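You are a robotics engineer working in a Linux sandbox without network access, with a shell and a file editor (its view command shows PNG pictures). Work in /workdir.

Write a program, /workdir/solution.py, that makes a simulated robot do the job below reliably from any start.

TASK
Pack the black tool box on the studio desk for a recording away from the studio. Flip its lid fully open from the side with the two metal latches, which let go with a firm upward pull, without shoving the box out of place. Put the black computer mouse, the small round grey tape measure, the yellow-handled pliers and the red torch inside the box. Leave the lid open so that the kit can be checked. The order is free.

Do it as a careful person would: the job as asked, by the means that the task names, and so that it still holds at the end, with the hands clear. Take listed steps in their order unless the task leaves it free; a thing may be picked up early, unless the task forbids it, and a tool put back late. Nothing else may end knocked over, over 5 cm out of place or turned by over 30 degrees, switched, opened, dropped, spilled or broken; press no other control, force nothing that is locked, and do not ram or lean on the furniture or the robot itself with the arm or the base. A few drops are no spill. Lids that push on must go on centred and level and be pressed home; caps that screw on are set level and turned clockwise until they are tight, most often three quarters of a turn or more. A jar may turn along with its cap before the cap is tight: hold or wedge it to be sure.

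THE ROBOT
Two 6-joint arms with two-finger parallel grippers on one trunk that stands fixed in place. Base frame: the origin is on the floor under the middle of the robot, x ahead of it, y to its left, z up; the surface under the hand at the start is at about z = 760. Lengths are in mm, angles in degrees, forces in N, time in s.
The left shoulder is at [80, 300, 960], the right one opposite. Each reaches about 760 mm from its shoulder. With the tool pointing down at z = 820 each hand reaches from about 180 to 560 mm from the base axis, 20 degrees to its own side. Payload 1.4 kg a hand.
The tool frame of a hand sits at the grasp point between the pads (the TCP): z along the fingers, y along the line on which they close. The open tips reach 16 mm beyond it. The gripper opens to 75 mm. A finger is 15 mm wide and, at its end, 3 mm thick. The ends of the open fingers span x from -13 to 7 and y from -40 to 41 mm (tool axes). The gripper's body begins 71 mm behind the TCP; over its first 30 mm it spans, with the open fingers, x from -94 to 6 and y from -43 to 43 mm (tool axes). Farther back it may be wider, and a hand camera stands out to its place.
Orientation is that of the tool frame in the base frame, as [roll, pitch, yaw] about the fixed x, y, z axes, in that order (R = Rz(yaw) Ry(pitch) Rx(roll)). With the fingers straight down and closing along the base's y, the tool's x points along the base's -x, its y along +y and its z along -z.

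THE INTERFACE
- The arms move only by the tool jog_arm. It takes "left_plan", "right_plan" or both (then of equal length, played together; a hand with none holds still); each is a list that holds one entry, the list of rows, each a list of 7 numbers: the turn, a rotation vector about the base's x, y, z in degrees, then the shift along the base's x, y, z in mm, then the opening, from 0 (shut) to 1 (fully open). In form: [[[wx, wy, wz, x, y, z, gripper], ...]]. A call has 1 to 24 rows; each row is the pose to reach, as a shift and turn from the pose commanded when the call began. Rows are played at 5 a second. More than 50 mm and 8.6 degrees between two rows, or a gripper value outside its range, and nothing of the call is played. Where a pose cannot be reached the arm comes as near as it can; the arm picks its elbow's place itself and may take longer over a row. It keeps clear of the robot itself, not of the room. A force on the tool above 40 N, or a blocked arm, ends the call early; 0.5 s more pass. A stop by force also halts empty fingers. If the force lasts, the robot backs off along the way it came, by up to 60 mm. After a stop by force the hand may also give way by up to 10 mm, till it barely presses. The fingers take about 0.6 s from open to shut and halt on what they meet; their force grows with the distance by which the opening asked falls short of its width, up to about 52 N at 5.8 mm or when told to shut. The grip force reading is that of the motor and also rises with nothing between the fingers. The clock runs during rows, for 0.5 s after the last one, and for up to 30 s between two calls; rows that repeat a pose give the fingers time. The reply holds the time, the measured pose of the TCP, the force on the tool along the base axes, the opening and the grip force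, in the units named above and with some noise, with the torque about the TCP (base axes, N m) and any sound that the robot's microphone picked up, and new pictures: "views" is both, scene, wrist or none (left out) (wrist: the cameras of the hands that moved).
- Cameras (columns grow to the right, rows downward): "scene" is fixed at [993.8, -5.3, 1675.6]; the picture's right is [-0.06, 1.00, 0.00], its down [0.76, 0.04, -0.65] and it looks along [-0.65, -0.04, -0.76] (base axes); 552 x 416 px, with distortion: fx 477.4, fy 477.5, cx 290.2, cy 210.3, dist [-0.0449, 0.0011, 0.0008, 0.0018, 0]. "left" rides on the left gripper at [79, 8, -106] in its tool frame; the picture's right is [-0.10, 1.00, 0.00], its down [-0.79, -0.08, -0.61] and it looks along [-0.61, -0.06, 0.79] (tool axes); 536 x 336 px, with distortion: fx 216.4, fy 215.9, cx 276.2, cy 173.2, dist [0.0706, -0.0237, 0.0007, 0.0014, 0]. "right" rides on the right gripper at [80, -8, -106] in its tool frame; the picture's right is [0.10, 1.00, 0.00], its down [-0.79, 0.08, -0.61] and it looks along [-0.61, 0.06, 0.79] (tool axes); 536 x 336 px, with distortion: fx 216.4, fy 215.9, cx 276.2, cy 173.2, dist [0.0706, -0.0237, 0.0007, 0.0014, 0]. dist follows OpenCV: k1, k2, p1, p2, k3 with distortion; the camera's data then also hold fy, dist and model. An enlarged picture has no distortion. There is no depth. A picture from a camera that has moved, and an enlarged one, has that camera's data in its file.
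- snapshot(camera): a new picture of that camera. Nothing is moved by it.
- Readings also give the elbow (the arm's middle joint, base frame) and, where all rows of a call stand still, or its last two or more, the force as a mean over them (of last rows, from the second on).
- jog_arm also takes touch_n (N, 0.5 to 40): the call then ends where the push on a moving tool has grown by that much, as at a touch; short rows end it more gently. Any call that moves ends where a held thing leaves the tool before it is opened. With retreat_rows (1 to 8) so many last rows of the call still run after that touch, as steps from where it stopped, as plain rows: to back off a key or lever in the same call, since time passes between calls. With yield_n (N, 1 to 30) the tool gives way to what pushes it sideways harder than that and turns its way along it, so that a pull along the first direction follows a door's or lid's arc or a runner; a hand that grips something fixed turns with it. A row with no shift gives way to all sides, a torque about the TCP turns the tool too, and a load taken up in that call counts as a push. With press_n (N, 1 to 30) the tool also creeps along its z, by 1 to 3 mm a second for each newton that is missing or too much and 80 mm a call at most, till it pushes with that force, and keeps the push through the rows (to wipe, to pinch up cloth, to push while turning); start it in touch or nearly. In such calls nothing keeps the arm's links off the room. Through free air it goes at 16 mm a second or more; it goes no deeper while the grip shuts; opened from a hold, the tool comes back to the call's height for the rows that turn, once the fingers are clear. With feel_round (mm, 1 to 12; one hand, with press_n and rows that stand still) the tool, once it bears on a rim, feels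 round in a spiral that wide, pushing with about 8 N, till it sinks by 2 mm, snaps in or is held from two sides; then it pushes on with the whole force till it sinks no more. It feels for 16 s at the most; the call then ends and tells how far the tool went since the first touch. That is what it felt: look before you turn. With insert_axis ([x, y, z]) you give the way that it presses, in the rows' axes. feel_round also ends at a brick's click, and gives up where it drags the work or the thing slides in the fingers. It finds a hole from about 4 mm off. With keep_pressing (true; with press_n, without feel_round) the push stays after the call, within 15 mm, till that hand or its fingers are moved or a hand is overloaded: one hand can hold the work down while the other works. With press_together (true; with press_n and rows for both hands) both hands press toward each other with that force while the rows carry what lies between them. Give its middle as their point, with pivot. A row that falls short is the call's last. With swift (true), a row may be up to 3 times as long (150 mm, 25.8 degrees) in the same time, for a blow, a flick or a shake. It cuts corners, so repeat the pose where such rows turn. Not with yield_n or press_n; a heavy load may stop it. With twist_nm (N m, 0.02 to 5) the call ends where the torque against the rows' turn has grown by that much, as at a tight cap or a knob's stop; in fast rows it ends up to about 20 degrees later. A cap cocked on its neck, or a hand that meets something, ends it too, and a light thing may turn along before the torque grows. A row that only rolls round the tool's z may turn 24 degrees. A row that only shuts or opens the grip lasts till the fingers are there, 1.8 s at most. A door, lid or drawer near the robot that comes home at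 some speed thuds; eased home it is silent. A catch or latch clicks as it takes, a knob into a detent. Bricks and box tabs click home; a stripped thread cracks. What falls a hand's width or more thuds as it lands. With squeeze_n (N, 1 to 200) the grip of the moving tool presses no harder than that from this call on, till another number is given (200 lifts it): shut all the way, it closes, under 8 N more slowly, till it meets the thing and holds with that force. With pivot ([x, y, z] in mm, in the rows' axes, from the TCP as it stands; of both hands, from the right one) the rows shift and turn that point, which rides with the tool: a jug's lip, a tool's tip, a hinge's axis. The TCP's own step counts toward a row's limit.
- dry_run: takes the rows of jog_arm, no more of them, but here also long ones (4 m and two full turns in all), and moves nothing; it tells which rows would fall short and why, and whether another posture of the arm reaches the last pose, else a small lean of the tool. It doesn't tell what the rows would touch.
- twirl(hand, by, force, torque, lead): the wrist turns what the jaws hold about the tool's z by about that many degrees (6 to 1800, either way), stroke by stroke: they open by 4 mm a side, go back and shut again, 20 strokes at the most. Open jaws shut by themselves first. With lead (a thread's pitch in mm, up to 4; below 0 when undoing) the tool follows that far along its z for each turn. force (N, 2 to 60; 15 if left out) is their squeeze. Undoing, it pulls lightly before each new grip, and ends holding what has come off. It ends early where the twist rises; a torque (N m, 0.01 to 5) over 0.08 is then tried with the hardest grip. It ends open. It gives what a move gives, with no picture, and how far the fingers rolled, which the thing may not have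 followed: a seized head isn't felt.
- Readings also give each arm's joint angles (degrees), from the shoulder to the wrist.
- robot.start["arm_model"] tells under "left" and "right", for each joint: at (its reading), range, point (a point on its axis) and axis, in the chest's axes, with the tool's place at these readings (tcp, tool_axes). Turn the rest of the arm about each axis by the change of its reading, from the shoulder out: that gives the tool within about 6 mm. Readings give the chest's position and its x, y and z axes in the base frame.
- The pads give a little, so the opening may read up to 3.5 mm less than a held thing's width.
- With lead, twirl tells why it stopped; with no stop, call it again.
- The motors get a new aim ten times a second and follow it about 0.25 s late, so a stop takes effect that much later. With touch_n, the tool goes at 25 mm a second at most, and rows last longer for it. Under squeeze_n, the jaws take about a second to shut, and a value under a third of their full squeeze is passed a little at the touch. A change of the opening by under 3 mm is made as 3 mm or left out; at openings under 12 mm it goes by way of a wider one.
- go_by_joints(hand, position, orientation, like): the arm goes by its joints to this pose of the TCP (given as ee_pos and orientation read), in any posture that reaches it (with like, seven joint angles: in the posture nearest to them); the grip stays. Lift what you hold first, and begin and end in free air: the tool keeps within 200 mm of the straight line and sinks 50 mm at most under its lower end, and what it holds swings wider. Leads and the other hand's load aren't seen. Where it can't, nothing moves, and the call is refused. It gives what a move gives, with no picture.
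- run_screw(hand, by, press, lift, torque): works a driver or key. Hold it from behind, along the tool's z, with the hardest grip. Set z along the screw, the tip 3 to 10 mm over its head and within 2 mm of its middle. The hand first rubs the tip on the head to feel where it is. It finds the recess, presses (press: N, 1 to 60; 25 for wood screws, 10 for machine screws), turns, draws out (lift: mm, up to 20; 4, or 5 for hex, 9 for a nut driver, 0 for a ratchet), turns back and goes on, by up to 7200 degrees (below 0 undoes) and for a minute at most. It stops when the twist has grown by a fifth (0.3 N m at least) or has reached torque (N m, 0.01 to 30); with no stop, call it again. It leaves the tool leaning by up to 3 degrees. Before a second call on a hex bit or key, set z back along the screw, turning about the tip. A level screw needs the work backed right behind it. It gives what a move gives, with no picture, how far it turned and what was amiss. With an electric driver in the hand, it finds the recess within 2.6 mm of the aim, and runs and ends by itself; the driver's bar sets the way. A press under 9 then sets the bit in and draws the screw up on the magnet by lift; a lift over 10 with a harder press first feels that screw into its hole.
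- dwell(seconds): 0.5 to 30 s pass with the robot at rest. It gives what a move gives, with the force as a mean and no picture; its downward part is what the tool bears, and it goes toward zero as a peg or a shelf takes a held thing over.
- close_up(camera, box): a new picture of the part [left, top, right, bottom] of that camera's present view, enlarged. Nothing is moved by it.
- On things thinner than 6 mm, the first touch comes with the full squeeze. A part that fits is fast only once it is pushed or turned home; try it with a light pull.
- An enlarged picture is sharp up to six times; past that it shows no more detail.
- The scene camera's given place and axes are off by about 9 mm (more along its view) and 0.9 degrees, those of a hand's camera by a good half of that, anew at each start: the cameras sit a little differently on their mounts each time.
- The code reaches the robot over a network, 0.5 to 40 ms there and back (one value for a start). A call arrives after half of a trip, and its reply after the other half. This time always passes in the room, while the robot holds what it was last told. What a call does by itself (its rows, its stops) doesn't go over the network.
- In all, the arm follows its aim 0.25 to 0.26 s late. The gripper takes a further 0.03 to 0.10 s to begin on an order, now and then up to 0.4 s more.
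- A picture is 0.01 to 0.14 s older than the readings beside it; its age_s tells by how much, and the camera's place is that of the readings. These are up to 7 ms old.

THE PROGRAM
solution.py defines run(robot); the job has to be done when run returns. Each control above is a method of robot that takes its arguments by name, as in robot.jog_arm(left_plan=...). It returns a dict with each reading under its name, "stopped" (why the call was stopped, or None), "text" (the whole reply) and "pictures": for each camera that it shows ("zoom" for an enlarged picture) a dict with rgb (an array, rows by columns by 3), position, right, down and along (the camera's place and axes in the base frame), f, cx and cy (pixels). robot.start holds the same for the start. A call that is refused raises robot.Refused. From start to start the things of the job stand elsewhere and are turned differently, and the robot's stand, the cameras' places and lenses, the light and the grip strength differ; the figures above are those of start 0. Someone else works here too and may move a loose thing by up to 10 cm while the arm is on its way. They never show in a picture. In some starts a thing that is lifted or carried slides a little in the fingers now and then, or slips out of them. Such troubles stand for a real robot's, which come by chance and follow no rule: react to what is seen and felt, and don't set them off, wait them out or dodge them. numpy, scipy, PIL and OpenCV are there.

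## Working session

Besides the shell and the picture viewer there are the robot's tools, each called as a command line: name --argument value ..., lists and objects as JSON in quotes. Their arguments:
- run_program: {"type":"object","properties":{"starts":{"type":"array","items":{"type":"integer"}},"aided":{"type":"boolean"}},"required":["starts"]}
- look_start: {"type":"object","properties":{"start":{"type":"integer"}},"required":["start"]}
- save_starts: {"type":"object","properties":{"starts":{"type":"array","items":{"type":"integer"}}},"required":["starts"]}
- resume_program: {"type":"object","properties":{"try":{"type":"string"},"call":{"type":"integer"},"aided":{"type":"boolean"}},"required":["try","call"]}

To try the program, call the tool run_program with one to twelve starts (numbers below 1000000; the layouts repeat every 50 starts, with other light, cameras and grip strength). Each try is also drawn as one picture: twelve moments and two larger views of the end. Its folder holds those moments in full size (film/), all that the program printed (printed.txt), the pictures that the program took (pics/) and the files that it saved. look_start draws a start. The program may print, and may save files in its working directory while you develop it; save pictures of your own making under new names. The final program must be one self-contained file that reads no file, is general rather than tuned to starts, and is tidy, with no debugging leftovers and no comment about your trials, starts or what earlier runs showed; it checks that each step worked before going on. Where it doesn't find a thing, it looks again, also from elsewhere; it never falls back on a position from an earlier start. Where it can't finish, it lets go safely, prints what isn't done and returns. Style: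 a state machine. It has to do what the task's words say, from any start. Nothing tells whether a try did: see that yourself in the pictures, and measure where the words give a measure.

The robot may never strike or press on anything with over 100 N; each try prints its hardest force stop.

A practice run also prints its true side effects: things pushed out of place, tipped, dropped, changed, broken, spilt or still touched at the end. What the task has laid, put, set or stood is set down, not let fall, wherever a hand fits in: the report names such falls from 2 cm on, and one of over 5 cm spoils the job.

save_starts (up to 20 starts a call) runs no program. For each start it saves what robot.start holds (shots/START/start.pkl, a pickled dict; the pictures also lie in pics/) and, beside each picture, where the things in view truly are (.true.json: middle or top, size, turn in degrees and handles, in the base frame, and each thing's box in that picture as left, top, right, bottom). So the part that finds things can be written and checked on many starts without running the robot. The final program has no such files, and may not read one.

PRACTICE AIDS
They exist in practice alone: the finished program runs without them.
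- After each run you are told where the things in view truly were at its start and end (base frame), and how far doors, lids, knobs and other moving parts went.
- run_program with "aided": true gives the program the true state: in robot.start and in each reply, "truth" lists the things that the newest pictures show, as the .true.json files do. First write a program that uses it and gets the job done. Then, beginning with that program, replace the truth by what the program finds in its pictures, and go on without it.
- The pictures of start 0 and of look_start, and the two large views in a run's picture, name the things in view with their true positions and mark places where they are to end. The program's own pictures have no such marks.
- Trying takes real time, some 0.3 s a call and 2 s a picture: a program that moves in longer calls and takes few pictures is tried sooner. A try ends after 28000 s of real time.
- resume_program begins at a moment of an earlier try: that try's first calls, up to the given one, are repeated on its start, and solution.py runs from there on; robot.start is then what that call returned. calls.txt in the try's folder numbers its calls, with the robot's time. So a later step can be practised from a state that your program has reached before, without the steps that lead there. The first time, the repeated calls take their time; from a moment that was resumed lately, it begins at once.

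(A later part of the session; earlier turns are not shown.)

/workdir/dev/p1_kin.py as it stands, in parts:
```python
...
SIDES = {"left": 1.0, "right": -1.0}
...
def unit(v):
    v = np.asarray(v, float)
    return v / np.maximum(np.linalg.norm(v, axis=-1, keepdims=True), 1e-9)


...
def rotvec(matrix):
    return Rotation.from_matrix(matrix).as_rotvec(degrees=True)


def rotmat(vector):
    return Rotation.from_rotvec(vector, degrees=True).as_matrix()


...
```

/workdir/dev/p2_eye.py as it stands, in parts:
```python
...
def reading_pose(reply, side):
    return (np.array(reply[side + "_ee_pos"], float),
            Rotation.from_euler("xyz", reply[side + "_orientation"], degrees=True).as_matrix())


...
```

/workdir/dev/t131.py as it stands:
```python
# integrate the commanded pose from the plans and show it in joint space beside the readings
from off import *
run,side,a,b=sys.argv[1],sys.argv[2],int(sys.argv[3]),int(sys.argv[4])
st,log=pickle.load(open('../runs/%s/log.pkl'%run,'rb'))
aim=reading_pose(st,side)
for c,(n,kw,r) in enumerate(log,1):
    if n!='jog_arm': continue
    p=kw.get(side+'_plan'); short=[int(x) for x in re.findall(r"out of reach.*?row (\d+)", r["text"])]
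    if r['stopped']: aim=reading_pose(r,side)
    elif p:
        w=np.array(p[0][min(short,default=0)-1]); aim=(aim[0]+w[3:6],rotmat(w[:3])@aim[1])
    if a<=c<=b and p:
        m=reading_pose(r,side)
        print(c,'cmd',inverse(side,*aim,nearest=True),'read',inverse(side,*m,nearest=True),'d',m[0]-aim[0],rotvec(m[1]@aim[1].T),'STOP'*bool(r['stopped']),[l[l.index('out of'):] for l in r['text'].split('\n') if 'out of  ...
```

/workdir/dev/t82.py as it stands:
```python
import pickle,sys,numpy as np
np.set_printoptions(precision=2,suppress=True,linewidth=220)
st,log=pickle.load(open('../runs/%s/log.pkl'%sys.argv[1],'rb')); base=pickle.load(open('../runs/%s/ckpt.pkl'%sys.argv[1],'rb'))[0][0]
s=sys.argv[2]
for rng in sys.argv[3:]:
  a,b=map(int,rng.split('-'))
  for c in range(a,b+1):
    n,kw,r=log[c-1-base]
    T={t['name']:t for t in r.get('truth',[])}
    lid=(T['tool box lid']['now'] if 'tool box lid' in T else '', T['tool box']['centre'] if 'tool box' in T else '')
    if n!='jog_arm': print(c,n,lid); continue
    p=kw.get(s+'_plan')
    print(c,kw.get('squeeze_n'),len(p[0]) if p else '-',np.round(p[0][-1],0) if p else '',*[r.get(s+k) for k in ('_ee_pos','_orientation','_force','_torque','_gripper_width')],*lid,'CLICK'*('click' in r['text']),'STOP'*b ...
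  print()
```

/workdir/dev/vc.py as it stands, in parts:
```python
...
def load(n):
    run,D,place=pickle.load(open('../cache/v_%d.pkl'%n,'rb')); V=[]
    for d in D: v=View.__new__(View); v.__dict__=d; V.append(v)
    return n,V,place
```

```bash
cd /workdir/dev; export OMP_NUM_THREADS=1 OPENBLAS_NUM_THREADS=1; python3 t131.py 066_start94 left 62 92 | cut -c1-170; echo;  python3 t131.py 067_start44 right 202 214 | cut -c1-170; python3 t82.py 067_start44 right 204-207 | cut -c1-150; python3 t82.py 066_start94 left 72-74 | cut -c1-150
```

```text
62 cmd [-25.4  44.7  33.9  79.6   5.9 -21.5] read [-25.7  51.1  34.6  83.1   6.1 -21.6] d [-12.8   4.7 -56.5] [ 4.7  9.5 -0. ]  
63 cmd [-25.3  43.9  34.6  79.6   5.9 -21.5] read [-25.6  50.9  35.4  82.9   6.  -21.5] d [-12.    4.1 -60.6] [ 4.9  9.9 -0.2]  
64 cmd [-25.3  43.2  35.   79.6   5.9 -21.5] read [-25.6  50.6  35.8  82.7   6.2 -21.6] d [-11.1   3.5 -64.5] [ 5.1 10.2 -0.1]  
65 cmd [-25.3  42.6  35.2  79.6   5.9 -21.5] read [-25.6  49.5  37.7  82.2   6.1 -21.4] d [-12.8   4.3 -67.9] [ 5.4 10.7 -0.3]  
66 cmd [-25.3  42.4  34.8  79.6   5.9 -21.5] read [-25.4  49.   37.7  82.7   6.1 -21.3] d [-15.    6.6 -67.6] [ 5.7 11.3 -0.2]  
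67 cmd [-25.4  42.9  33.8  79.6   5.9 -21.5] read [-25.4  48.6  37.8  82.4   6.  -21.4] d [-16.6   7.8 -65.9] [ 5.6 11.3 -0.1]  
68 cmd [-25.4  43.5  32.9  79.6   5.9 -21.5] read [-25.5  49.8  34.1  84.2   6.  -21.4] d [-16.1   7.5 -58.9] [ 5.3 10.9 -0.1]  
69 cmd [-25.4  44.2  32.8  79.6   5.9 -21.5] read [-25.5  49.6  35.9  83.2   6.1 -21.4] d [-17.8   8.6 -59.4] [ 5.4 10.8 -0.1]  
70 cmd [-25.3  48.5  34.6  82.6   5.7 -21.1] read [-25.5  51.3  34.4  84.9   5.7 -21.3] d [ -8.7   2.7 -22.3] [2.2 4.6 0. ]  
71 cmd [-24.7  44.7  44.2  76.5   4.3 -20.9] read [-25.2  45.9  45.   78.4   4.8 -21.2] d [-11.    1.6 -13.8] [ 2.1  3.4 -0.1]  
72 cmd [-24.7  44.7  44.2  76.5   4.3 -20.9] read [-25.2  45.9  45.   78.4   4.8 -21.2] d [-11.    1.6 -13.9] [ 2.1  3.4 -0.1]  
73 cmd [-24.7  44.7  44.2  76.5   4.3 -20.9] read [-25.3  46.2  44.4  78.9   5.  -21.3] d [-11.3   1.2 -13.6] [ 2.3  3.5 -0.1]  ["out of reach, approached as far as the a
74 cmd [-26.3  43.7  47.1  77.2   7.2 -22.7] read [-26.2  52.5  31.5  88.3   7.1 -22.4] d [ 0.6  0.4 -1.4] [ 1.8  3.9 -0.2]  
75 cmd [-26.1  45.1  48.4  75.7   7.1 -22.4] read [-26.2  51.6  34.3  86.9   7.3 -22.8] d [-3.6  1.2 10. ] [1.8 3.2 0.3]  
76 cmd [-26.1  45.1  48.4  75.7   7.1 -22.4] read [-26.4  51.1  35.3  86.1   7.2 -22.4] d [-3.6 -0.4 10. ] [ 1.6  2.9 -0.4]  
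77 cmd [-26.1  45.1  48.4  75.7   7.1 -22.4] read [-26.4  51.2  35.1  86.2   7.2 -22.3] d [-3.6 -0.1  9.9] [ 1.6  3.  -0.4]  
78 cmd [-24.   46.2  38.7  82.7   1.8 -21. ] read [-25.8  53.1  31.3  88.4   5.7 -21.7] d [ -3.7  -2.  -22.7] [ 5.6  3.2 -0.4]  ['out of reach, approached as far as the a
79 cmd [-23.6  43.9  39.8  81.5   0.8 -20.9] read [-25.5  51.3  34.7  86.2   4.9 -21.5] d [ -4.8  -2.1 -36.2] [ 6.5  4.7 -0.5]  
80 cmd [-23.6  43.7  39.5  81.4   0.8 -20.9] read [-25.5  52.2  32.8  87.2   4.9 -21.6] d [ -4.7  -1.8 -38. ] [ 6.7  5.3 -0.4]  
81 cmd [-23.4  43.4  39.9  81.1   0.3 -20.8] read [-25.3  51.9  33.4  86.9   4.3 -21.4] d [ -4.8  -2.  -39.2] [ 6.6  5.5 -0.4]  
82 cmd [-25.4  50.8  32.1  86.6   4.3 -21.8] read [-25.9  53.1  31.1  88.4   5.5 -21.6] d [ -4.3   1.6 -13.5] [ 2.4  2.2 -0.5]  ['out of reach, approached as far as the a
83 cmd [-25.5  48.4  36.7  84.6   5.9 -22.3] read [-26.1  49.7  37.1  84.5   6.9 -21.8] d [ -1.2  -1.2 -11.9] [ 1.7  1.  -0.9]  
84 cmd [-25.5  48.4  36.7  84.6   5.9 -22.3] read [-26.1  49.6  38.1  84.3   6.9 -21.8] d [ -3.   -0.1 -14.7] [ 1.9  1.6 -0.9]  
85 cmd [-25.5  48.4  36.7  84.6   5.9 -22.3] read [-26.1  50.   37.   85.    6.9 -22.2] d [ -3.1  -0.6 -13.1] [ 1.9  1.6 -0.6]  
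86 cmd [-26.3  43.8  47.   77.3   7.2 -22.7] read [-26.6  45.5  46.1  79.4   8.3 -23. ] d [-5.2  3.6 -9. ] [2.2 2.1 0.2]  
87 cmd [-26.2  45.2  48.3  75.7   7.1 -22.5] read [-26.7  45.   47.   78.5   8.5 -23. ] d [-6.7  2.9  7.1] [1.7 0.5 0.2]  
88 cmd [-26.2  47.3  49.5  76.8   7.2 -22.4] read [-26.7  45.1  47.   78.7   8.7 -23. ] d [ 1.8 -1.  27.4] [ 0.  -3.3  0.2]  
89 cmd [-26.2  47.3  49.5  76.8   7.2 -22.4] read [-26.7  45.4  46.5  78.9   8.5 -22.4] d [ 2.1 -1.6 27.7] [-0.1 -3.1 -0.4]  
90 cmd [-26.6  52.3  15.   88.    9.1 -22.7] read [-27.2  56.3  21.4  91.1   9.7 -23.4] d [-21.2   6.7 -63. ] [ 6.4 11.8  0.2]  
91 cmd [-26.6  51.4  16.2  85.5   9.1 -22.8] read [-27.2  59.8  19.3  91.    9.8 -23.6] d [-22.7   7.2 -86.8] [ 8.  14.9  0.4]  
92 cmd [-26.4  47.9  17.   88.    9.1 -22.8] read [-27.1  54.5  22.   92.7   9.8 -23.5] d [-20.9   5.5 -77.7] [ 7.6 14.3  0.2]  

202 cmd [ 49.7  50.2  20.3  67.2 -38.   41.6] read [ 49.4  55.8  22.1  74.8 -32.   40.5] d [-22.   -5.9 -81.3] [-9.  13.5  3.9]  
203 cmd [ 49.4  52.5  23.2  71.  -33.5  42. ] read [ 49.7  57.9  20.9  76.3 -29.4  41. ] d [-16.6   1.4 -48.6] [-4.7  8.2  3.1]  
204 cmd [ 49.2  51.6  38.1  60.1 -32.7  40.4] read [ 49.3  51.6  38.2  65.4 -31.7  38.9] d [-16.2 -13.5  -9. ] [-4.5  4.3  1.8]  
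205 cmd [ 49.2  51.6  38.1  60.1 -32.7  40.4] read [ 49.3  51.7  38.2  65.4 -31.6  38.8] d [-16.2 -13.5  -9.2] [-4.5  4.4  1.9]  
206 cmd [ 49.2  51.6  38.1  60.1 -32.7  40.4] read [ 49.4  51.3  39.1  64.8 -31.7  38.6] d [-16.7 -13.4 -10.1] [-4.7  4.3  2. ]  ["out of reach, approached as far as the 
207 cmd [ 49.5  50.6  40.6  63.9 -32.5  39.9] read [ 49.3  62.4  18.7  79.  -31.5  38.2] d [-2.4 -2.9 -8.6] [-4.2  4.1  1.5]  ["out of reach, approached as far as the arm
208 cmd [ 49.6  61.4  20.5  78.  -32.1  39.7] read [ 49.3  62.6  16.3  79.2 -31.9  38. ] d [4.9 0.1 9.1] [ 0.6 -0.9  1. ]  ["out of reach, approached as far as the arm ca
209 cmd [ 49.6  61.3  18.7  78.  -32.5  39.5] read [ 49.2  61.4  18.   78.5 -31.5  38.1] d [ 0.2 -1.9  1.6] [-0.1  0.8  1.1]  
210 cmd [ 49.6  61.3  18.7  78.  -32.5  39.5] read [ 49.1  60.7  19.4  78.1 -31.3  38.2] d [-1.  -3.1  0.7] [-0.3  1.2  1.1]  
211 cmd [ 47.7  44.9  42.1  61.1 -29.7  39.7] read [ 47.7  46.2  44.2  63.3 -26.3  38.3] d [-14.8  -4.1 -29.8] [-3.1  6.   2.7]  
212 cmd [ 44.5  32.5  60.1  46.7 -21.4  39.4] read [ 44.5  32.5  60.1  46.7 -21.4  39.4] d [0. 0. 0.] [0. 0. 0.] STOP 
204 14 16 [ -3.   3.   1.   5.   5. -60.   0.] [458.4, 65.6, 961.1] [-172.0, 38.7, -173.9] [3.5, 5.8, 3.5] [-0.19, 0.19, -0.06] 21.9 2.2 [458.0, 73.0,
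205 14 3 [ 0. -0.  0.  0.  0.  0.  0.] [458.4, 65.6, 960.9] [-172.0, 38.6, -173.8] [1.7, 2.4, 2.5] [-0.16, 0.19, -0.09] 21.9 2.2 [458.0, 73.0, 822.0] 
206 200 3 [0. 0. 0. 0. 0. 0. 1.] [457.9, 65.7, 960.0] [-171.8, 38.7, -173.5] [2.2, 3.5, 2.2] [-0.06, 0.01, 0.04] 49.9 2.1 [458.0, 73.0, 822.0]  
207 200 9 [ -3.   2.   0. -22. -10. -17.   1.] [455.5, 62.4, 951.7] [-167.7, 34.9, -170.7] [0.9, -0.1, -0.4] [-0.04, 0.07, 0.04] 49.9 2.1 [458.0, 73.0

72 14 3 [-0.  0.  0.  0.  0.  0.  0.] [475.2, 102.3, 955.3] [179.4, 11.7, 176.4] [4.3, -4.1, -1.4] [0.35, 0.03, 0.11] 22.0 0.0 [472.0, 96.0, 822.0]  
73 200 3 [0. 0. 0. 0. 0. 0. 1.] [474.9, 101.9, 955.6] [179.2, 11.6, 176.3] [-3.1, 0.7, -1.7] [-0.01, 0.01, 0.0] 50.0 -0.0 [472.0, 96.0, 822.0]  
74 200 4 [  3.   1.   1. -14.  -0.  -6.   1.] [473.3, 100.8, 961.5] [176.4, 9.8, 176.4] [1.2, 1.8, 0.7] [-0.02, -0.01, -0.09] 50.0 -0.0 [472.0, 96.0, 
```

```bash
cd /workdir/dev; export OMP_NUM_THREADS=1 OPENBLAS_NUM_THREADS=1; cat > t132.py <<'EOF'
# orientation error (reading - integrated command) just before an opening from a hold, and how it changed in free air across the hold
from off import *
import glob
for run in sys.argv[1:]:
  st,log=pickle.load(open('../runs/%s/log.pkl'%run,'rb'))
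  for side in SIDES:
    aim=reading_pose(st,side); rows=[]; g=1; 
    for c,(n,kw,r) in enumerate(log,1):
        if n!='jog_arm': continue
        p=kw.get(side+'_plan'); short=[int(x) for x in re.findall(r"out of reach.*?row (\d+)", r["text"])]
        if r['stopped']: aim=reading_pose(r,side)
        elif p:
            w=np.array(p[0][min(short,default=0)-1]); aim=(aim[0]+w[3:6],rotmat(w[:3])@aim[1])
        if p or r['stopped']:
            m=reading_pose(r,side); rows.append((c,p[0][-1][6] if p else -1,r[side+'_gripper_width'],m[0]-aim[0],rotvec(m[1]@aim[1].T),bool(short),bool(r['stopped']),np.abs(p[0][-1][:6]).max() if p else 0))
    for i in range(1,len(rows)-3):
        if rows[i-1][1]==0 and rows[i][1]>0 and rows[i-1][2]>5:
            e=rows[i-1][4]; u=unit(e)
            print(run[4:],side[0],rows[i][0],'move %.0f'%rows[i][7],'before %.0f mm %.1f deg'%(np.linalg.norm(rows[i-1][3]),np.linalg.norm(e)),'along it after:',np.array([rows[j][4]@u for j in range(i,i+4)]),'SHORT'*rows[i][5],'STOP'*any(rows[j][6] for j in range(i-1,i+4)))
EOF
python3 t132.py 069_start71 069_start57 069_start44 067_start63 | cut -c1-150
```

```text
start71 l 70 move 0 before 28 mm 5.0 deg along it after: [ 2.  -0.9 -0.5 -2.9]  
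start71 l 82 move 0 before 19 mm 3.2 deg along it after: [ 1.9 -0.5 -0.1 -8.2]  
start71 l 95 move 17 before 21 mm 4.6 deg along it after: [-0.1  0.4 -1.  -1.9]  
start71 l 133 move 0 before 17 mm 2.8 deg along it after: [ 1.5  2.2  1.7 -2.6]  
start71 l 187 move 0 before 10 mm 0.8 deg along it after: [-0.1  0.   0.2 -6.4]  
start71 l 266 move 0 before 5 mm 0.4 deg along it after: [-1.1 -0.9 -0.2 -9.7]  
start71 l 316 move 0 before 6 mm 0.7 deg along it after: [ 1.9 -0.  -0.7 -0.5]  
start71 l 345 move 12 before 13 mm 4.4 deg along it after: [0.7 1.5 0.5 1. ]  
start71 l 378 move 0 before 7 mm 0.9 deg along it after: [2.4 0.8 0.9 7.5]  
start71 l 433 move 0 before 14 mm 2.5 deg along it after: [ 1.6  1.3  0.8 -4.7]  
start71 l 447 move 0 before 17 mm 2.6 deg along it after: [-0.6 -0.7 -1.4 -0.2]  
start71 l 484 move 0 before 15 mm 2.1 deg along it after: [ 0.6  0.9  1.5 -6.9]  
start71 l 533 move 0 before 20 mm 3.7 deg along it after: [1.2 3.  0.6 1.9]  
start71 l 561 move 12 before 35 mm 6.0 deg along it after: [ 3.   3.2 -0.2 -1.3]  
start71 l 593 move 0 before 7 mm 0.9 deg along it after: [-0.6  0.5 -1.1 -7.1]  
start71 l 598 move 45 before 54 mm 8.8 deg along it after: [ 1.1 -0.8 -0.9 -1. ]  
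start71 l 627 move 0 before 15 mm 3.0 deg along it after: [ 0.8 -1.2 -1.1 -9.4]  
start57 l 223 move 9 before 8 mm 1.2 deg along it after: [-0.8  0.2  1.1 -0.1]  
start57 l 427 move 6 before 12 mm 1.1 deg along it after: [ 0.5 -0.4  0.3 -0.9]  
start57 r 74 move 0 before 24 mm 4.5 deg along it after: [ 1.3 -0.7 -0.7 -3.2]  
start57 r 86 move 0 before 16 mm 3.3 deg along it after: [ 1.5 -0.2 -0.5 -7.6]  
start57 r 99 move 0 before 12 mm 3.2 deg along it after: [ 0.8 -0.1 -0.1 -0.8]  
start57 r 111 move 0 before 14 mm 3.0 deg along it after: [ 0.7 -0.1  0.7 -0.5]  
start57 r 138 move 0 before 19 mm 3.3 deg along it after: [ 1.7 -1.1 -0.6  0.7]  
start57 r 180 move 9 before 11 mm 2.2 deg along it after: [-0.3  1.5 -0.7  0.4]  
start57 r 261 move 7 before 7 mm 1.5 deg along it after: [ 1.2  1.4 -0.4 -0.9]  
start57 r 333 move 7 before 14 mm 2.5 deg along it after: [-0.3  0.9 -0.8  0.7]  
start57 r 383 move 3 before 9 mm 0.6 deg along it after: [ 2.  -0.8 -0.6 -0.4]  
start44 l 80 move 0 before 16 mm 3.7 deg along it after: [3.8 4.5 2.7 1.2] SHORT 
start44 l 92 move 0 before 14 mm 3.5 deg along it after: [3.7 1.6 1.3 0. ] SHORT STOP
start44 l 97 move 14 before 16 mm 2.6 deg along it after: [1.2 0.3 0.  0.3]  STOP
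start44 l 135 move 0 before 7 mm 0.9 deg along it after: [ 0.5 -0.3  0.1  1.5]  
start44 l 152 move 0 before 9 mm 2.9 deg along it after: [1.1 0.3 0.4 0.8]  
start44 l 162 move 0 before 2 mm 1.9 deg along it after: [ 1.4 -0.9  0.4 -0.1]  
start44 l 189 move 0 before 18 mm 4.2 deg along it after: [ -0.4 -10.2  -0.8  -0.5]  
start44 l 322 move 9 before 13 mm 1.0 deg along it after: [-0.9  0.3  0.7  0.2]  
start44 r 225 move 8 before 7 mm 1.0 deg along it after: [-1.   1.1  0.3  0.8]  
start44 r 275 move 7 before 7 mm 0.4 deg along it after: [ 2.  -0.5 -0.5 -0.9]  
start44 r 360 move 2 before 3 mm 0.5 deg along it after: [0.1 0.7 0.7 0.5]  
start44 r 397 move 4 before 5 mm 0.7 deg along it after: [-0.6  0.9 -0.2  0.5]  
start63 l 63 move 0 before 24 mm 4.1 deg along it after: [ 1.3 -0.6 -0.6 -0.2]  
start63 l 126 move 0 before 15 mm 2.5 deg along it after: [ 0.1 -0.1 -0.4 -5.7]  
start63 l 139 move 14 before 17 mm 3.5 deg along it after: [-0.1  1.5 -0.6 -1. ]  
start63 l 168 move 0 before 19 mm 3.2 deg along it after: [ 1.8  0.5  1.5 -1.2]  
start63 l 193 move 0 before 7 mm 2.6 deg along it after: [ 1.8  1.1  1.3 -1.3]  
start63 r 232 move 14 before 10 mm 2.7 deg along it after: [-0.1  1.1  0.6  1.2]  
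start63 r 275 move 11 before 8 mm 2.3 deg along it after: [0.6 1.5 0.4 1.7]  
start63 r 314 move 7 before 8 mm 0.8 deg along it after: [-0.3  0.8 -0.   0.1]  
start63 r 422 move 9 before 25 mm 1.2 deg along it after: [0.8 0.9 0.1 0.7]  
```

```bash
cd /workdir/dev; export OMP_NUM_THREADS=1 OPENBLAS_NUM_THREADS=1; python3 - <<'EOF'
import pickle
for r in ('061_start16','053_start7','051_start10','062_start16'): print(r,pickle.load(open('../runs/%s/ckpt.pkl'%r,'rb'))[0][0])
EOF
python3 t131.py 061_start16 right 74 84 | cut -c60-260; echo; python3 t131.py 051_start10 left 285 296 | cut -c60-260;echo; python3 t131.py 051_start10 left 357 370 | cut -c60-260
```

```text
061_start16 48
053_start7 572
051_start10 0
062_start16 48

18.7  54.6  52.1 -31.6  27.1] d [ 5.2 -4.1 -6.3] [ 1.8  7.9 -1.1]  
54.1  19.7  78.1 -44.7  56.3] d [-1.9 -7.9 13.1] [4.  6.2 2.1]  ["out of reach, approached as far as the arm can: row 9 (row 9: the arm can't take that pose from this posture; short by 20.0 mm and 3.0 
54.5  17.8  79.3 -44.6  55.8] d [ 0.9 -4.3  8.5] [ 2.3  2.3 -0.1]  ["out of reach, approached as far as the arm can: row 1 (row 1: the arm can't take that pose from this posture; short by 9.0 mm and 4.
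37.9 106.2  60.7  17.7 -29.9] d [-2.2 -5.9 11.9] [ 2.2  3.4 -1.4]  
 3.4 127.5  30.3  27.7 -59.2] d [-2.5 -2.2 17. ] [ 0.7  2.5 -1.3]  
 3.4 127.5  30.3  27.7 -59.2] d [-2.5 -2.2 17. ] [ 0.7  2.5 -1.3]  
13.1 129.4  15.7  26.  -53.5] d [-1.9 -6.9 17.7] [ 0.3  2.5 -1.2]  
17.2 129.9   9.9  25.3 -51.3] d [-2.6 -6.8 19. ] [ 0.2  2.3 -1.3]  

58.9  49.4  27.2 -32.4  -3.4] d [ 45.8 -15.8  90.7] [ -0.3 -13.9  -3.2]  
58.9  49.4  27.3 -32.4  -3.4] d [ 45.9 -15.8  90.7] [ -0.3 -13.9  -3.2]  
12.4  76.9  11.2 -10.6  -0.2] d [ 5.4 -5.9 -3.9] [ 1.   5.3 -0.6]  
121.9  -30.5   88.1  274.7   50.2  113. ] d [ 25.4 -30.    9.6] [ 1.   4.7 -3.5]  ['out of reach, approached as far as the arm can: row 14 (row 14: joint 6 at its end (1 is at the shoulder); short by 2
117.6  -47.1  114.8  -65.7   49.1  114.8] d [ 31.1 -21.2  21.7] [-0.8  3.9  1.1]  ['out of reach, approached as far as the arm can: row 4 (row 4: joint 6 at its end (1 is at the shoulder); short by 7.0
21.  117.   15.   10.2  43.6] d [ 22.2 -14.6  20.9] [3.7 0.3 0.9]  
21.  117.   15.1  10.3  43.5] d [ 22.6 -14.2  21.2] [3.7 0.3 1. ]  
22.6 115.4  15.1  10.7  42.3] d [ 22.3 -15.2  19.4] [3.5 0.8 0.8]  
29.9 114.1   9.3  10.1  43.4] d [ 19.4 -11.5  17.2] [4.1 1.1 1.6]  
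29.8 113.7   9.2  10.2  43.4] d [ 20.6 -12.7  16.4] [3.7 1.1 0.9]  
34.3 111.5   5.9  10.   44.5] d [ 23.1 -15.   22.3] [3.7 0.3 1.3]  
34.5 111.6   4.7   9.6  44.4] d [ 29.8 -20.7  27.7] [ 2.3 -1.3  1.3]  
```

```bash
cd /workdir; ls dev | head -200; wc -l dev/p*.py
```

```text
boxD.pkl
boxP.pkl
build.sh
common.py
data.py
dry.py
e200.py
eps.py
fake.py
feas.py
feas2.py
final.sh
final_058.py
kin.py
lib0.py
mkck.py
mkstate.py
mont.py
off.py
ov_arm.py
p0_head.py
p1_kin.py
p2_eye.py
p2b_cal.py
p2c_find.py
p3_arm.py
p4_box.py
p4_old.bak
p4_old2.bak
p4_old3.bak
p5_old.bak
p5_old2.bak
p5_old3.bak
p5_things.py
p6_job.py
p6_old.bak
p6_old2.bak
p6_old3.bak
p6_old4.bak
p6_old5.bak
p6_old6.bak
probe_bot.py
probe_latch.py
sfm.py
sim.py
sim2.py
sim3.py
sim4.py
state.py
sub.py
sv.py
t1.py
t10.py
t100.py
t101.py
t102.py
t103.py
t104.py
t105.py
t106.py
t107.py
t108.py
t109.py
t11.py
t110.py
t111.py
t112.py
t113.py
t114.py
t115.py
t116.py
t117.py
t118.py
t119.py
t12.py
t120.py
t121.py
t13.py
t130.py
t131.py
t132.py
t14.py
t15.py
t16.py
t17.py
t18.py
t19.py
t2.py
t20.py
t21.py
t22.py
t23.py
t24.py
t25.py
t3.py
t30.py
t31.py
t32.py
t33.py
t34.py
t35.py
t36.py
t37.py
t38.py
t39.py
t4.py
t40.py
t41.py
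t42.py
t43.py
t44.py
t45.py
t46.py
t47.py
t48.py
t5.py
t50.py
t51.py
t52.py
t53.py
t54.py
t55.py
t56.py
t57.py
t58.py
t59.py
t6.py
t60.py
t61.py
t62.py
t63.py
t64.py
t65.py
t66.py
t67.py
t68.py
t69.py
t7.py
t70.py
t71.py
t72.py
t73.py
t74.py
t75.py
t76.py
t77.py
t78.py
t79.py
t8.py
t80.py
t81.py
t82.py
t83.py
t84.py
t85.py
t86.py
t87.py
t88.py
t89.py
t9.py
t90.py
t91.py
t92.py
t93.py
t94.py
t95.py
t96.py
t97.py
t98.py
t99.py
tail_lid.py
tail_log.py
tail_res.py
vc.py
x1.py
x10.py
x11.py
x12.py
x13.py
x14.py
x15.py
x2.py
x3.py
x4.py
x5.py
x6.py
x7.py
x7lib.py
x8.py
x9.py
x_dry.py
x_dry2.py
     8 dev/p0_head.py
   323 dev/p1_kin.py
   130 dev/p2_eye.py
    99 dev/p2b_cal.py
   173 dev/p2c_find.py
   173 dev/p3_arm.py
   259 dev/p4_box.py
   265 dev/p5_things.py
   658 dev/p6_job.py
    51 dev/probe_bot.py
    40 dev/probe_latch.py
  2179 total
```

```bash
cd /workdir/dev; cat p3_arm.py
```

```text
# -------------------------------------------------------------------- arms

class Failed(Exception):
    """A step did not work; the state machine decides what follows."""


def jog(orders, **options):
    """Play equally long lists of poses on one or both arms; False after a stop or a row that fell short."""
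    arms = list(orders)
    rows, last = [], [arm.aim for arm in arms]
    for poses in zip(*orders.values()):
        steps = [(new[0] - old[0], rotvec(new[1] @ old[1].T)) for new, old in zip(poses, last)]
        size = max(max(np.linalg.norm(shift) / 49, np.linalg.norm(swing) / 8.45) for shift, swing in steps)
        shares = [3 / max(size, 3)] if options.get("swift") else np.linspace(0, 1, int(size) + 2)[1:]
        rows += [[(old[0] + shift * t, rotmat(swing * t) @ old[1]) for old, (shift, swing) in zip(last, steps)] for t in shares]
        last = rows[-1]
    if len(arms) == 1 and arms[0].squeeze:
        options["squeeze_n"] = arms[0].squeeze
    for i in range(0, len(rows), 24):
        parts = dict(zip(arms, zip(*rows[i:i + 24])))
        plans = {arm.side + "_plan": [np.round([[*rotvec(axes @ arm.aim[1].T), *(tcp - arm.aim[0]), arm.opening / OPEN]
                                                for tcp, axes in part], 4).tolist()] for arm, part in parts.items()}
        reply = arms[0].robot.jog_arm(**plans, **options)
        short = [int(row) for row in re.findall(r"out of reach.*?row (\d+)", reply["text"])]
        for arm in (arms[0], arms[0].other):
            arm.reply = reply
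            if reply["stopped"]:
                arm.anchor()
                arm.adrift = True
            elif arm in parts:
                arm.aim, arm.goal = parts[arm][min(short, default=0) - 1], arm.q if short else arm.goal
        if reply["stopped"] or short:
            return False
    return True


class Arm:
    """One arm, moved in true joint angles: the readings plus the calibration."""

    FRICTION = np.array([0.17, 0.1, 0.3, 0.25, 0.32, 0.3])
    STIFFNESS = np.array([90.0, 90.0, 90.0, 12.0, 12.0, 12.0])
    WRIST_LEAD = 7.5

    def __init__(self, robot, side):
        self.robot, self.side, self.other = robot, side, None
        self.reply = robot.start
        self.calibration = Calibration()
        self.aim = reading_pose(self.reply, side)
        self.goal = self.q
        self.heading, self.trim, self.adrift = np.zeros(6), np.zeros(6), False
        self.opening, self.squeeze = OPEN, None
        self.load, self.weight = np.zeros((0, 4)), 0.0

    @property
    def q(self):
        return inverse(self.side, *reading_pose(self.reply, self.side), nearest=True) + ZEROS[self.side]

    @property
    def pose(self):
        return forward(self.side, self.q)[:2]

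    @property
    def miss(self):
        return self.pose[0] - forward(self.side, self.goal)[0]

    @property
    def width(self):
        return self.reply[self.side + "_gripper_width"]

    @property
    def balls(self):
        return np.vstack([hand_balls(max(self.opening, self.width)), self.load])

    def anchor(self):
        """Take the readings for the commanded pose."""
        self.aim, self.goal, self.trim = reading_pose(self.reply, self.side), self.q, np.zeros(6)

    def lag(self, q):
        """Degrees by which friction holds each joint back; the shoulder's grows with the arm's reach."""
        reach = np.linalg.norm((forward(self.side, q)[2][4] - arm_base(self.side))[:2])
        return (self.FRICTION + np.eye(6)[1] * reach / 900) * self.heading

    def give(self, q, force, torque=(0, 0, 0)):
        """Degrees by which the order must lead each joint for the TCP to exert a force and a torque."""
        tcp, axes, _ = forward(self.side, q + np.vstack([np.zeros(6), np.degrees(0.001) * np.eye(6)]))
        effort = (tcp[1:] - tcp[0]) @ force + 1000 * np.radians(rotvec(axes[1:] @ axes[0].T)) @ torque
        lead = np.degrees(effort / self.STIFFNESS)
        return lead * self.WRIST_LEAD / max(*abs(lead[3:]), self.WRIST_LEAD)

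    def order(self, q, *effort):
        """The pose to ask for to get to a posture, ahead of friction and load."""
        self.heading = np.clip(self.heading + (q - self.goal) / 0.15, -1, 1)
        self.goal = q
        lead = self.trim + self.lag(q) + self.give(q, *(effort or [self.weight * UP]))
        return forward(self.side, np.clip(q + lead - ZEROS[self.side], Q_LOW, Q_HIGH))[:2]

    def play(self, postures, **options):
        return jog({self: [self.order(q) for q in postures]}, **options)

    def follow(self, line, step, **options):
        """Move along a dense line of postures, by about `step` mm a row."""
        tcp = forward(self.side, line)[0]
        length = np.maximum(np.linalg.norm(np.diff(tcp, axis=0), axis=1), 5.2 * np.linalg.norm(np.diff(line, axis=0), axis=1))
        run = np.r_[0, np.cumsum(length / np.broadcast_to(step, len(line))[1:] + 1e-9)]
        stops = np.linspace(0, run[-1], int(run[-1]) + 2)[1:]
        return self.play(np.stack([np.interp(stops, run, column) for column in line.T], 1), **options)

    def straight(self, tcp, axes=None, step=10.0, **options):
        start, start_axes, _ = forward(self.side, self.goal)
        t = np.linspace(0, 1, 25)[:, None]
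        swing = np.zeros(3) if axes is None else rotvec(axes @ start_axes.T)
        line = inverse(self.side, start + (tcp - start) * t, rotmat(swing * t) @ start_axes, nearest=True)
        return self.follow(np.clip(line, Q_LOW + ZEROS[self.side] - 1, Q_HIGH + ZEROS[self.side] + 1), step, **options)

    def settle(self, tolerance=1.5):
        """In free air, work off what sag and friction leave between the goal and the readings."""
        for _ in range(4):
            if np.linalg.norm(self.miss) < tolerance:
                break
            error = self.goal - self.q
            heading = np.where(abs(error) > 0.12, np.sign(error), self.heading)
            self.trim = np.clip(self.trim + np.where(heading * self.heading > 0, 0.8, 0.4) * error, -5, 5)
            self.heading = heading
            self.play([self.goal])

    def grip(self, opening, squeeze=None):
        self.opening, self.squeeze = float(np.clip(opening, 0, OPEN)), squeeze or self.squeeze
        jog({self: [self.aim] * 3})

    def look(self):
        view = View(self.side, {**self.reply, "pictures": self.robot.snapshot(camera=self.side)["pictures"]})
        view.position, view.axes = self.calibration.camera(view, self.calibration.values)
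        return view

    def solids(self, q=None, margin=0.0):
        """The arm as an obstacle to the other one."""
        hand = np.vstack([[(-5, 0, -5, 34), (-25, 0, -40, 52), (-44, 0, -95, 62), (65, 0, -113, 42)], self.load])
        centres, radii = arm_balls(self.side, self.q if q is None else q, hand)
        return [Balls(centres, radii + margin)]

    def route(self, goal, solids, margin=35.0):
        """A line of postures round the solids, closer to them only near a tight start or goal."""
        start, balls = self.goal, self.balls
        ends = np.array([start, goal])
        tight, least = clearance(self.side, ends, balls, solids) - 2, min(0, joint_room(self.side, ends).min() - 1)

        def is_free(q):
            away = np.linalg.norm((q[:, None] - ends) * Q_WEIGHT, axis=-1)
            needed = np.minimum(wanted, (tight + 0.03 * wanted * np.maximum(away - 2, 0)).min(1))
            return (clearance(self.side, q, balls, solids) > needed) & (joint_room(self.side, q) > least)

        for wanted in (margin, margin / 2, margin / 5):
            path = find_path(start, goal, is_free)
            if path:
                return np.vstack([joint_line(a, b, 0.5) for a, b in zip(path, path[1:])])
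        raise Failed("no free path for the %s arm" % self.side)

    def travel(self, goal, solids, margin=35.0):
        """Go round the solids to a posture. After a stop the commanded pose is known only roughly, till the arm hangs free again."""
        tcp, axes = reading_pose(self.reply, self.side)
        if self.adrift and max(np.linalg.norm(tcp - self.aim[0]), 4 * np.linalg.norm(rotvec(axes @ self.aim[1].T))) > 15 + 8 * self.weight:
            note("  anchor", self.side, tcp - self.aim[0], rotvec(axes @ self.aim[1].T))  #D
            self.anchor()
        line = self.route(goal, solids, margin)
        self.trim = np.zeros(6)
        done = self.follow(line, np.clip(clearance(self.side, line, self.balls, solids) * 0.8, 8, 40))
        if done and self.adrift and not self.weight:
            note("  adrift", self.side, self.miss)  #D
            self.aim, self.adrift = forward(self.side, self.q + self.lag(goal) - ZEROS[self.side])[:2], False
            return self.play([goal])
        return done
```

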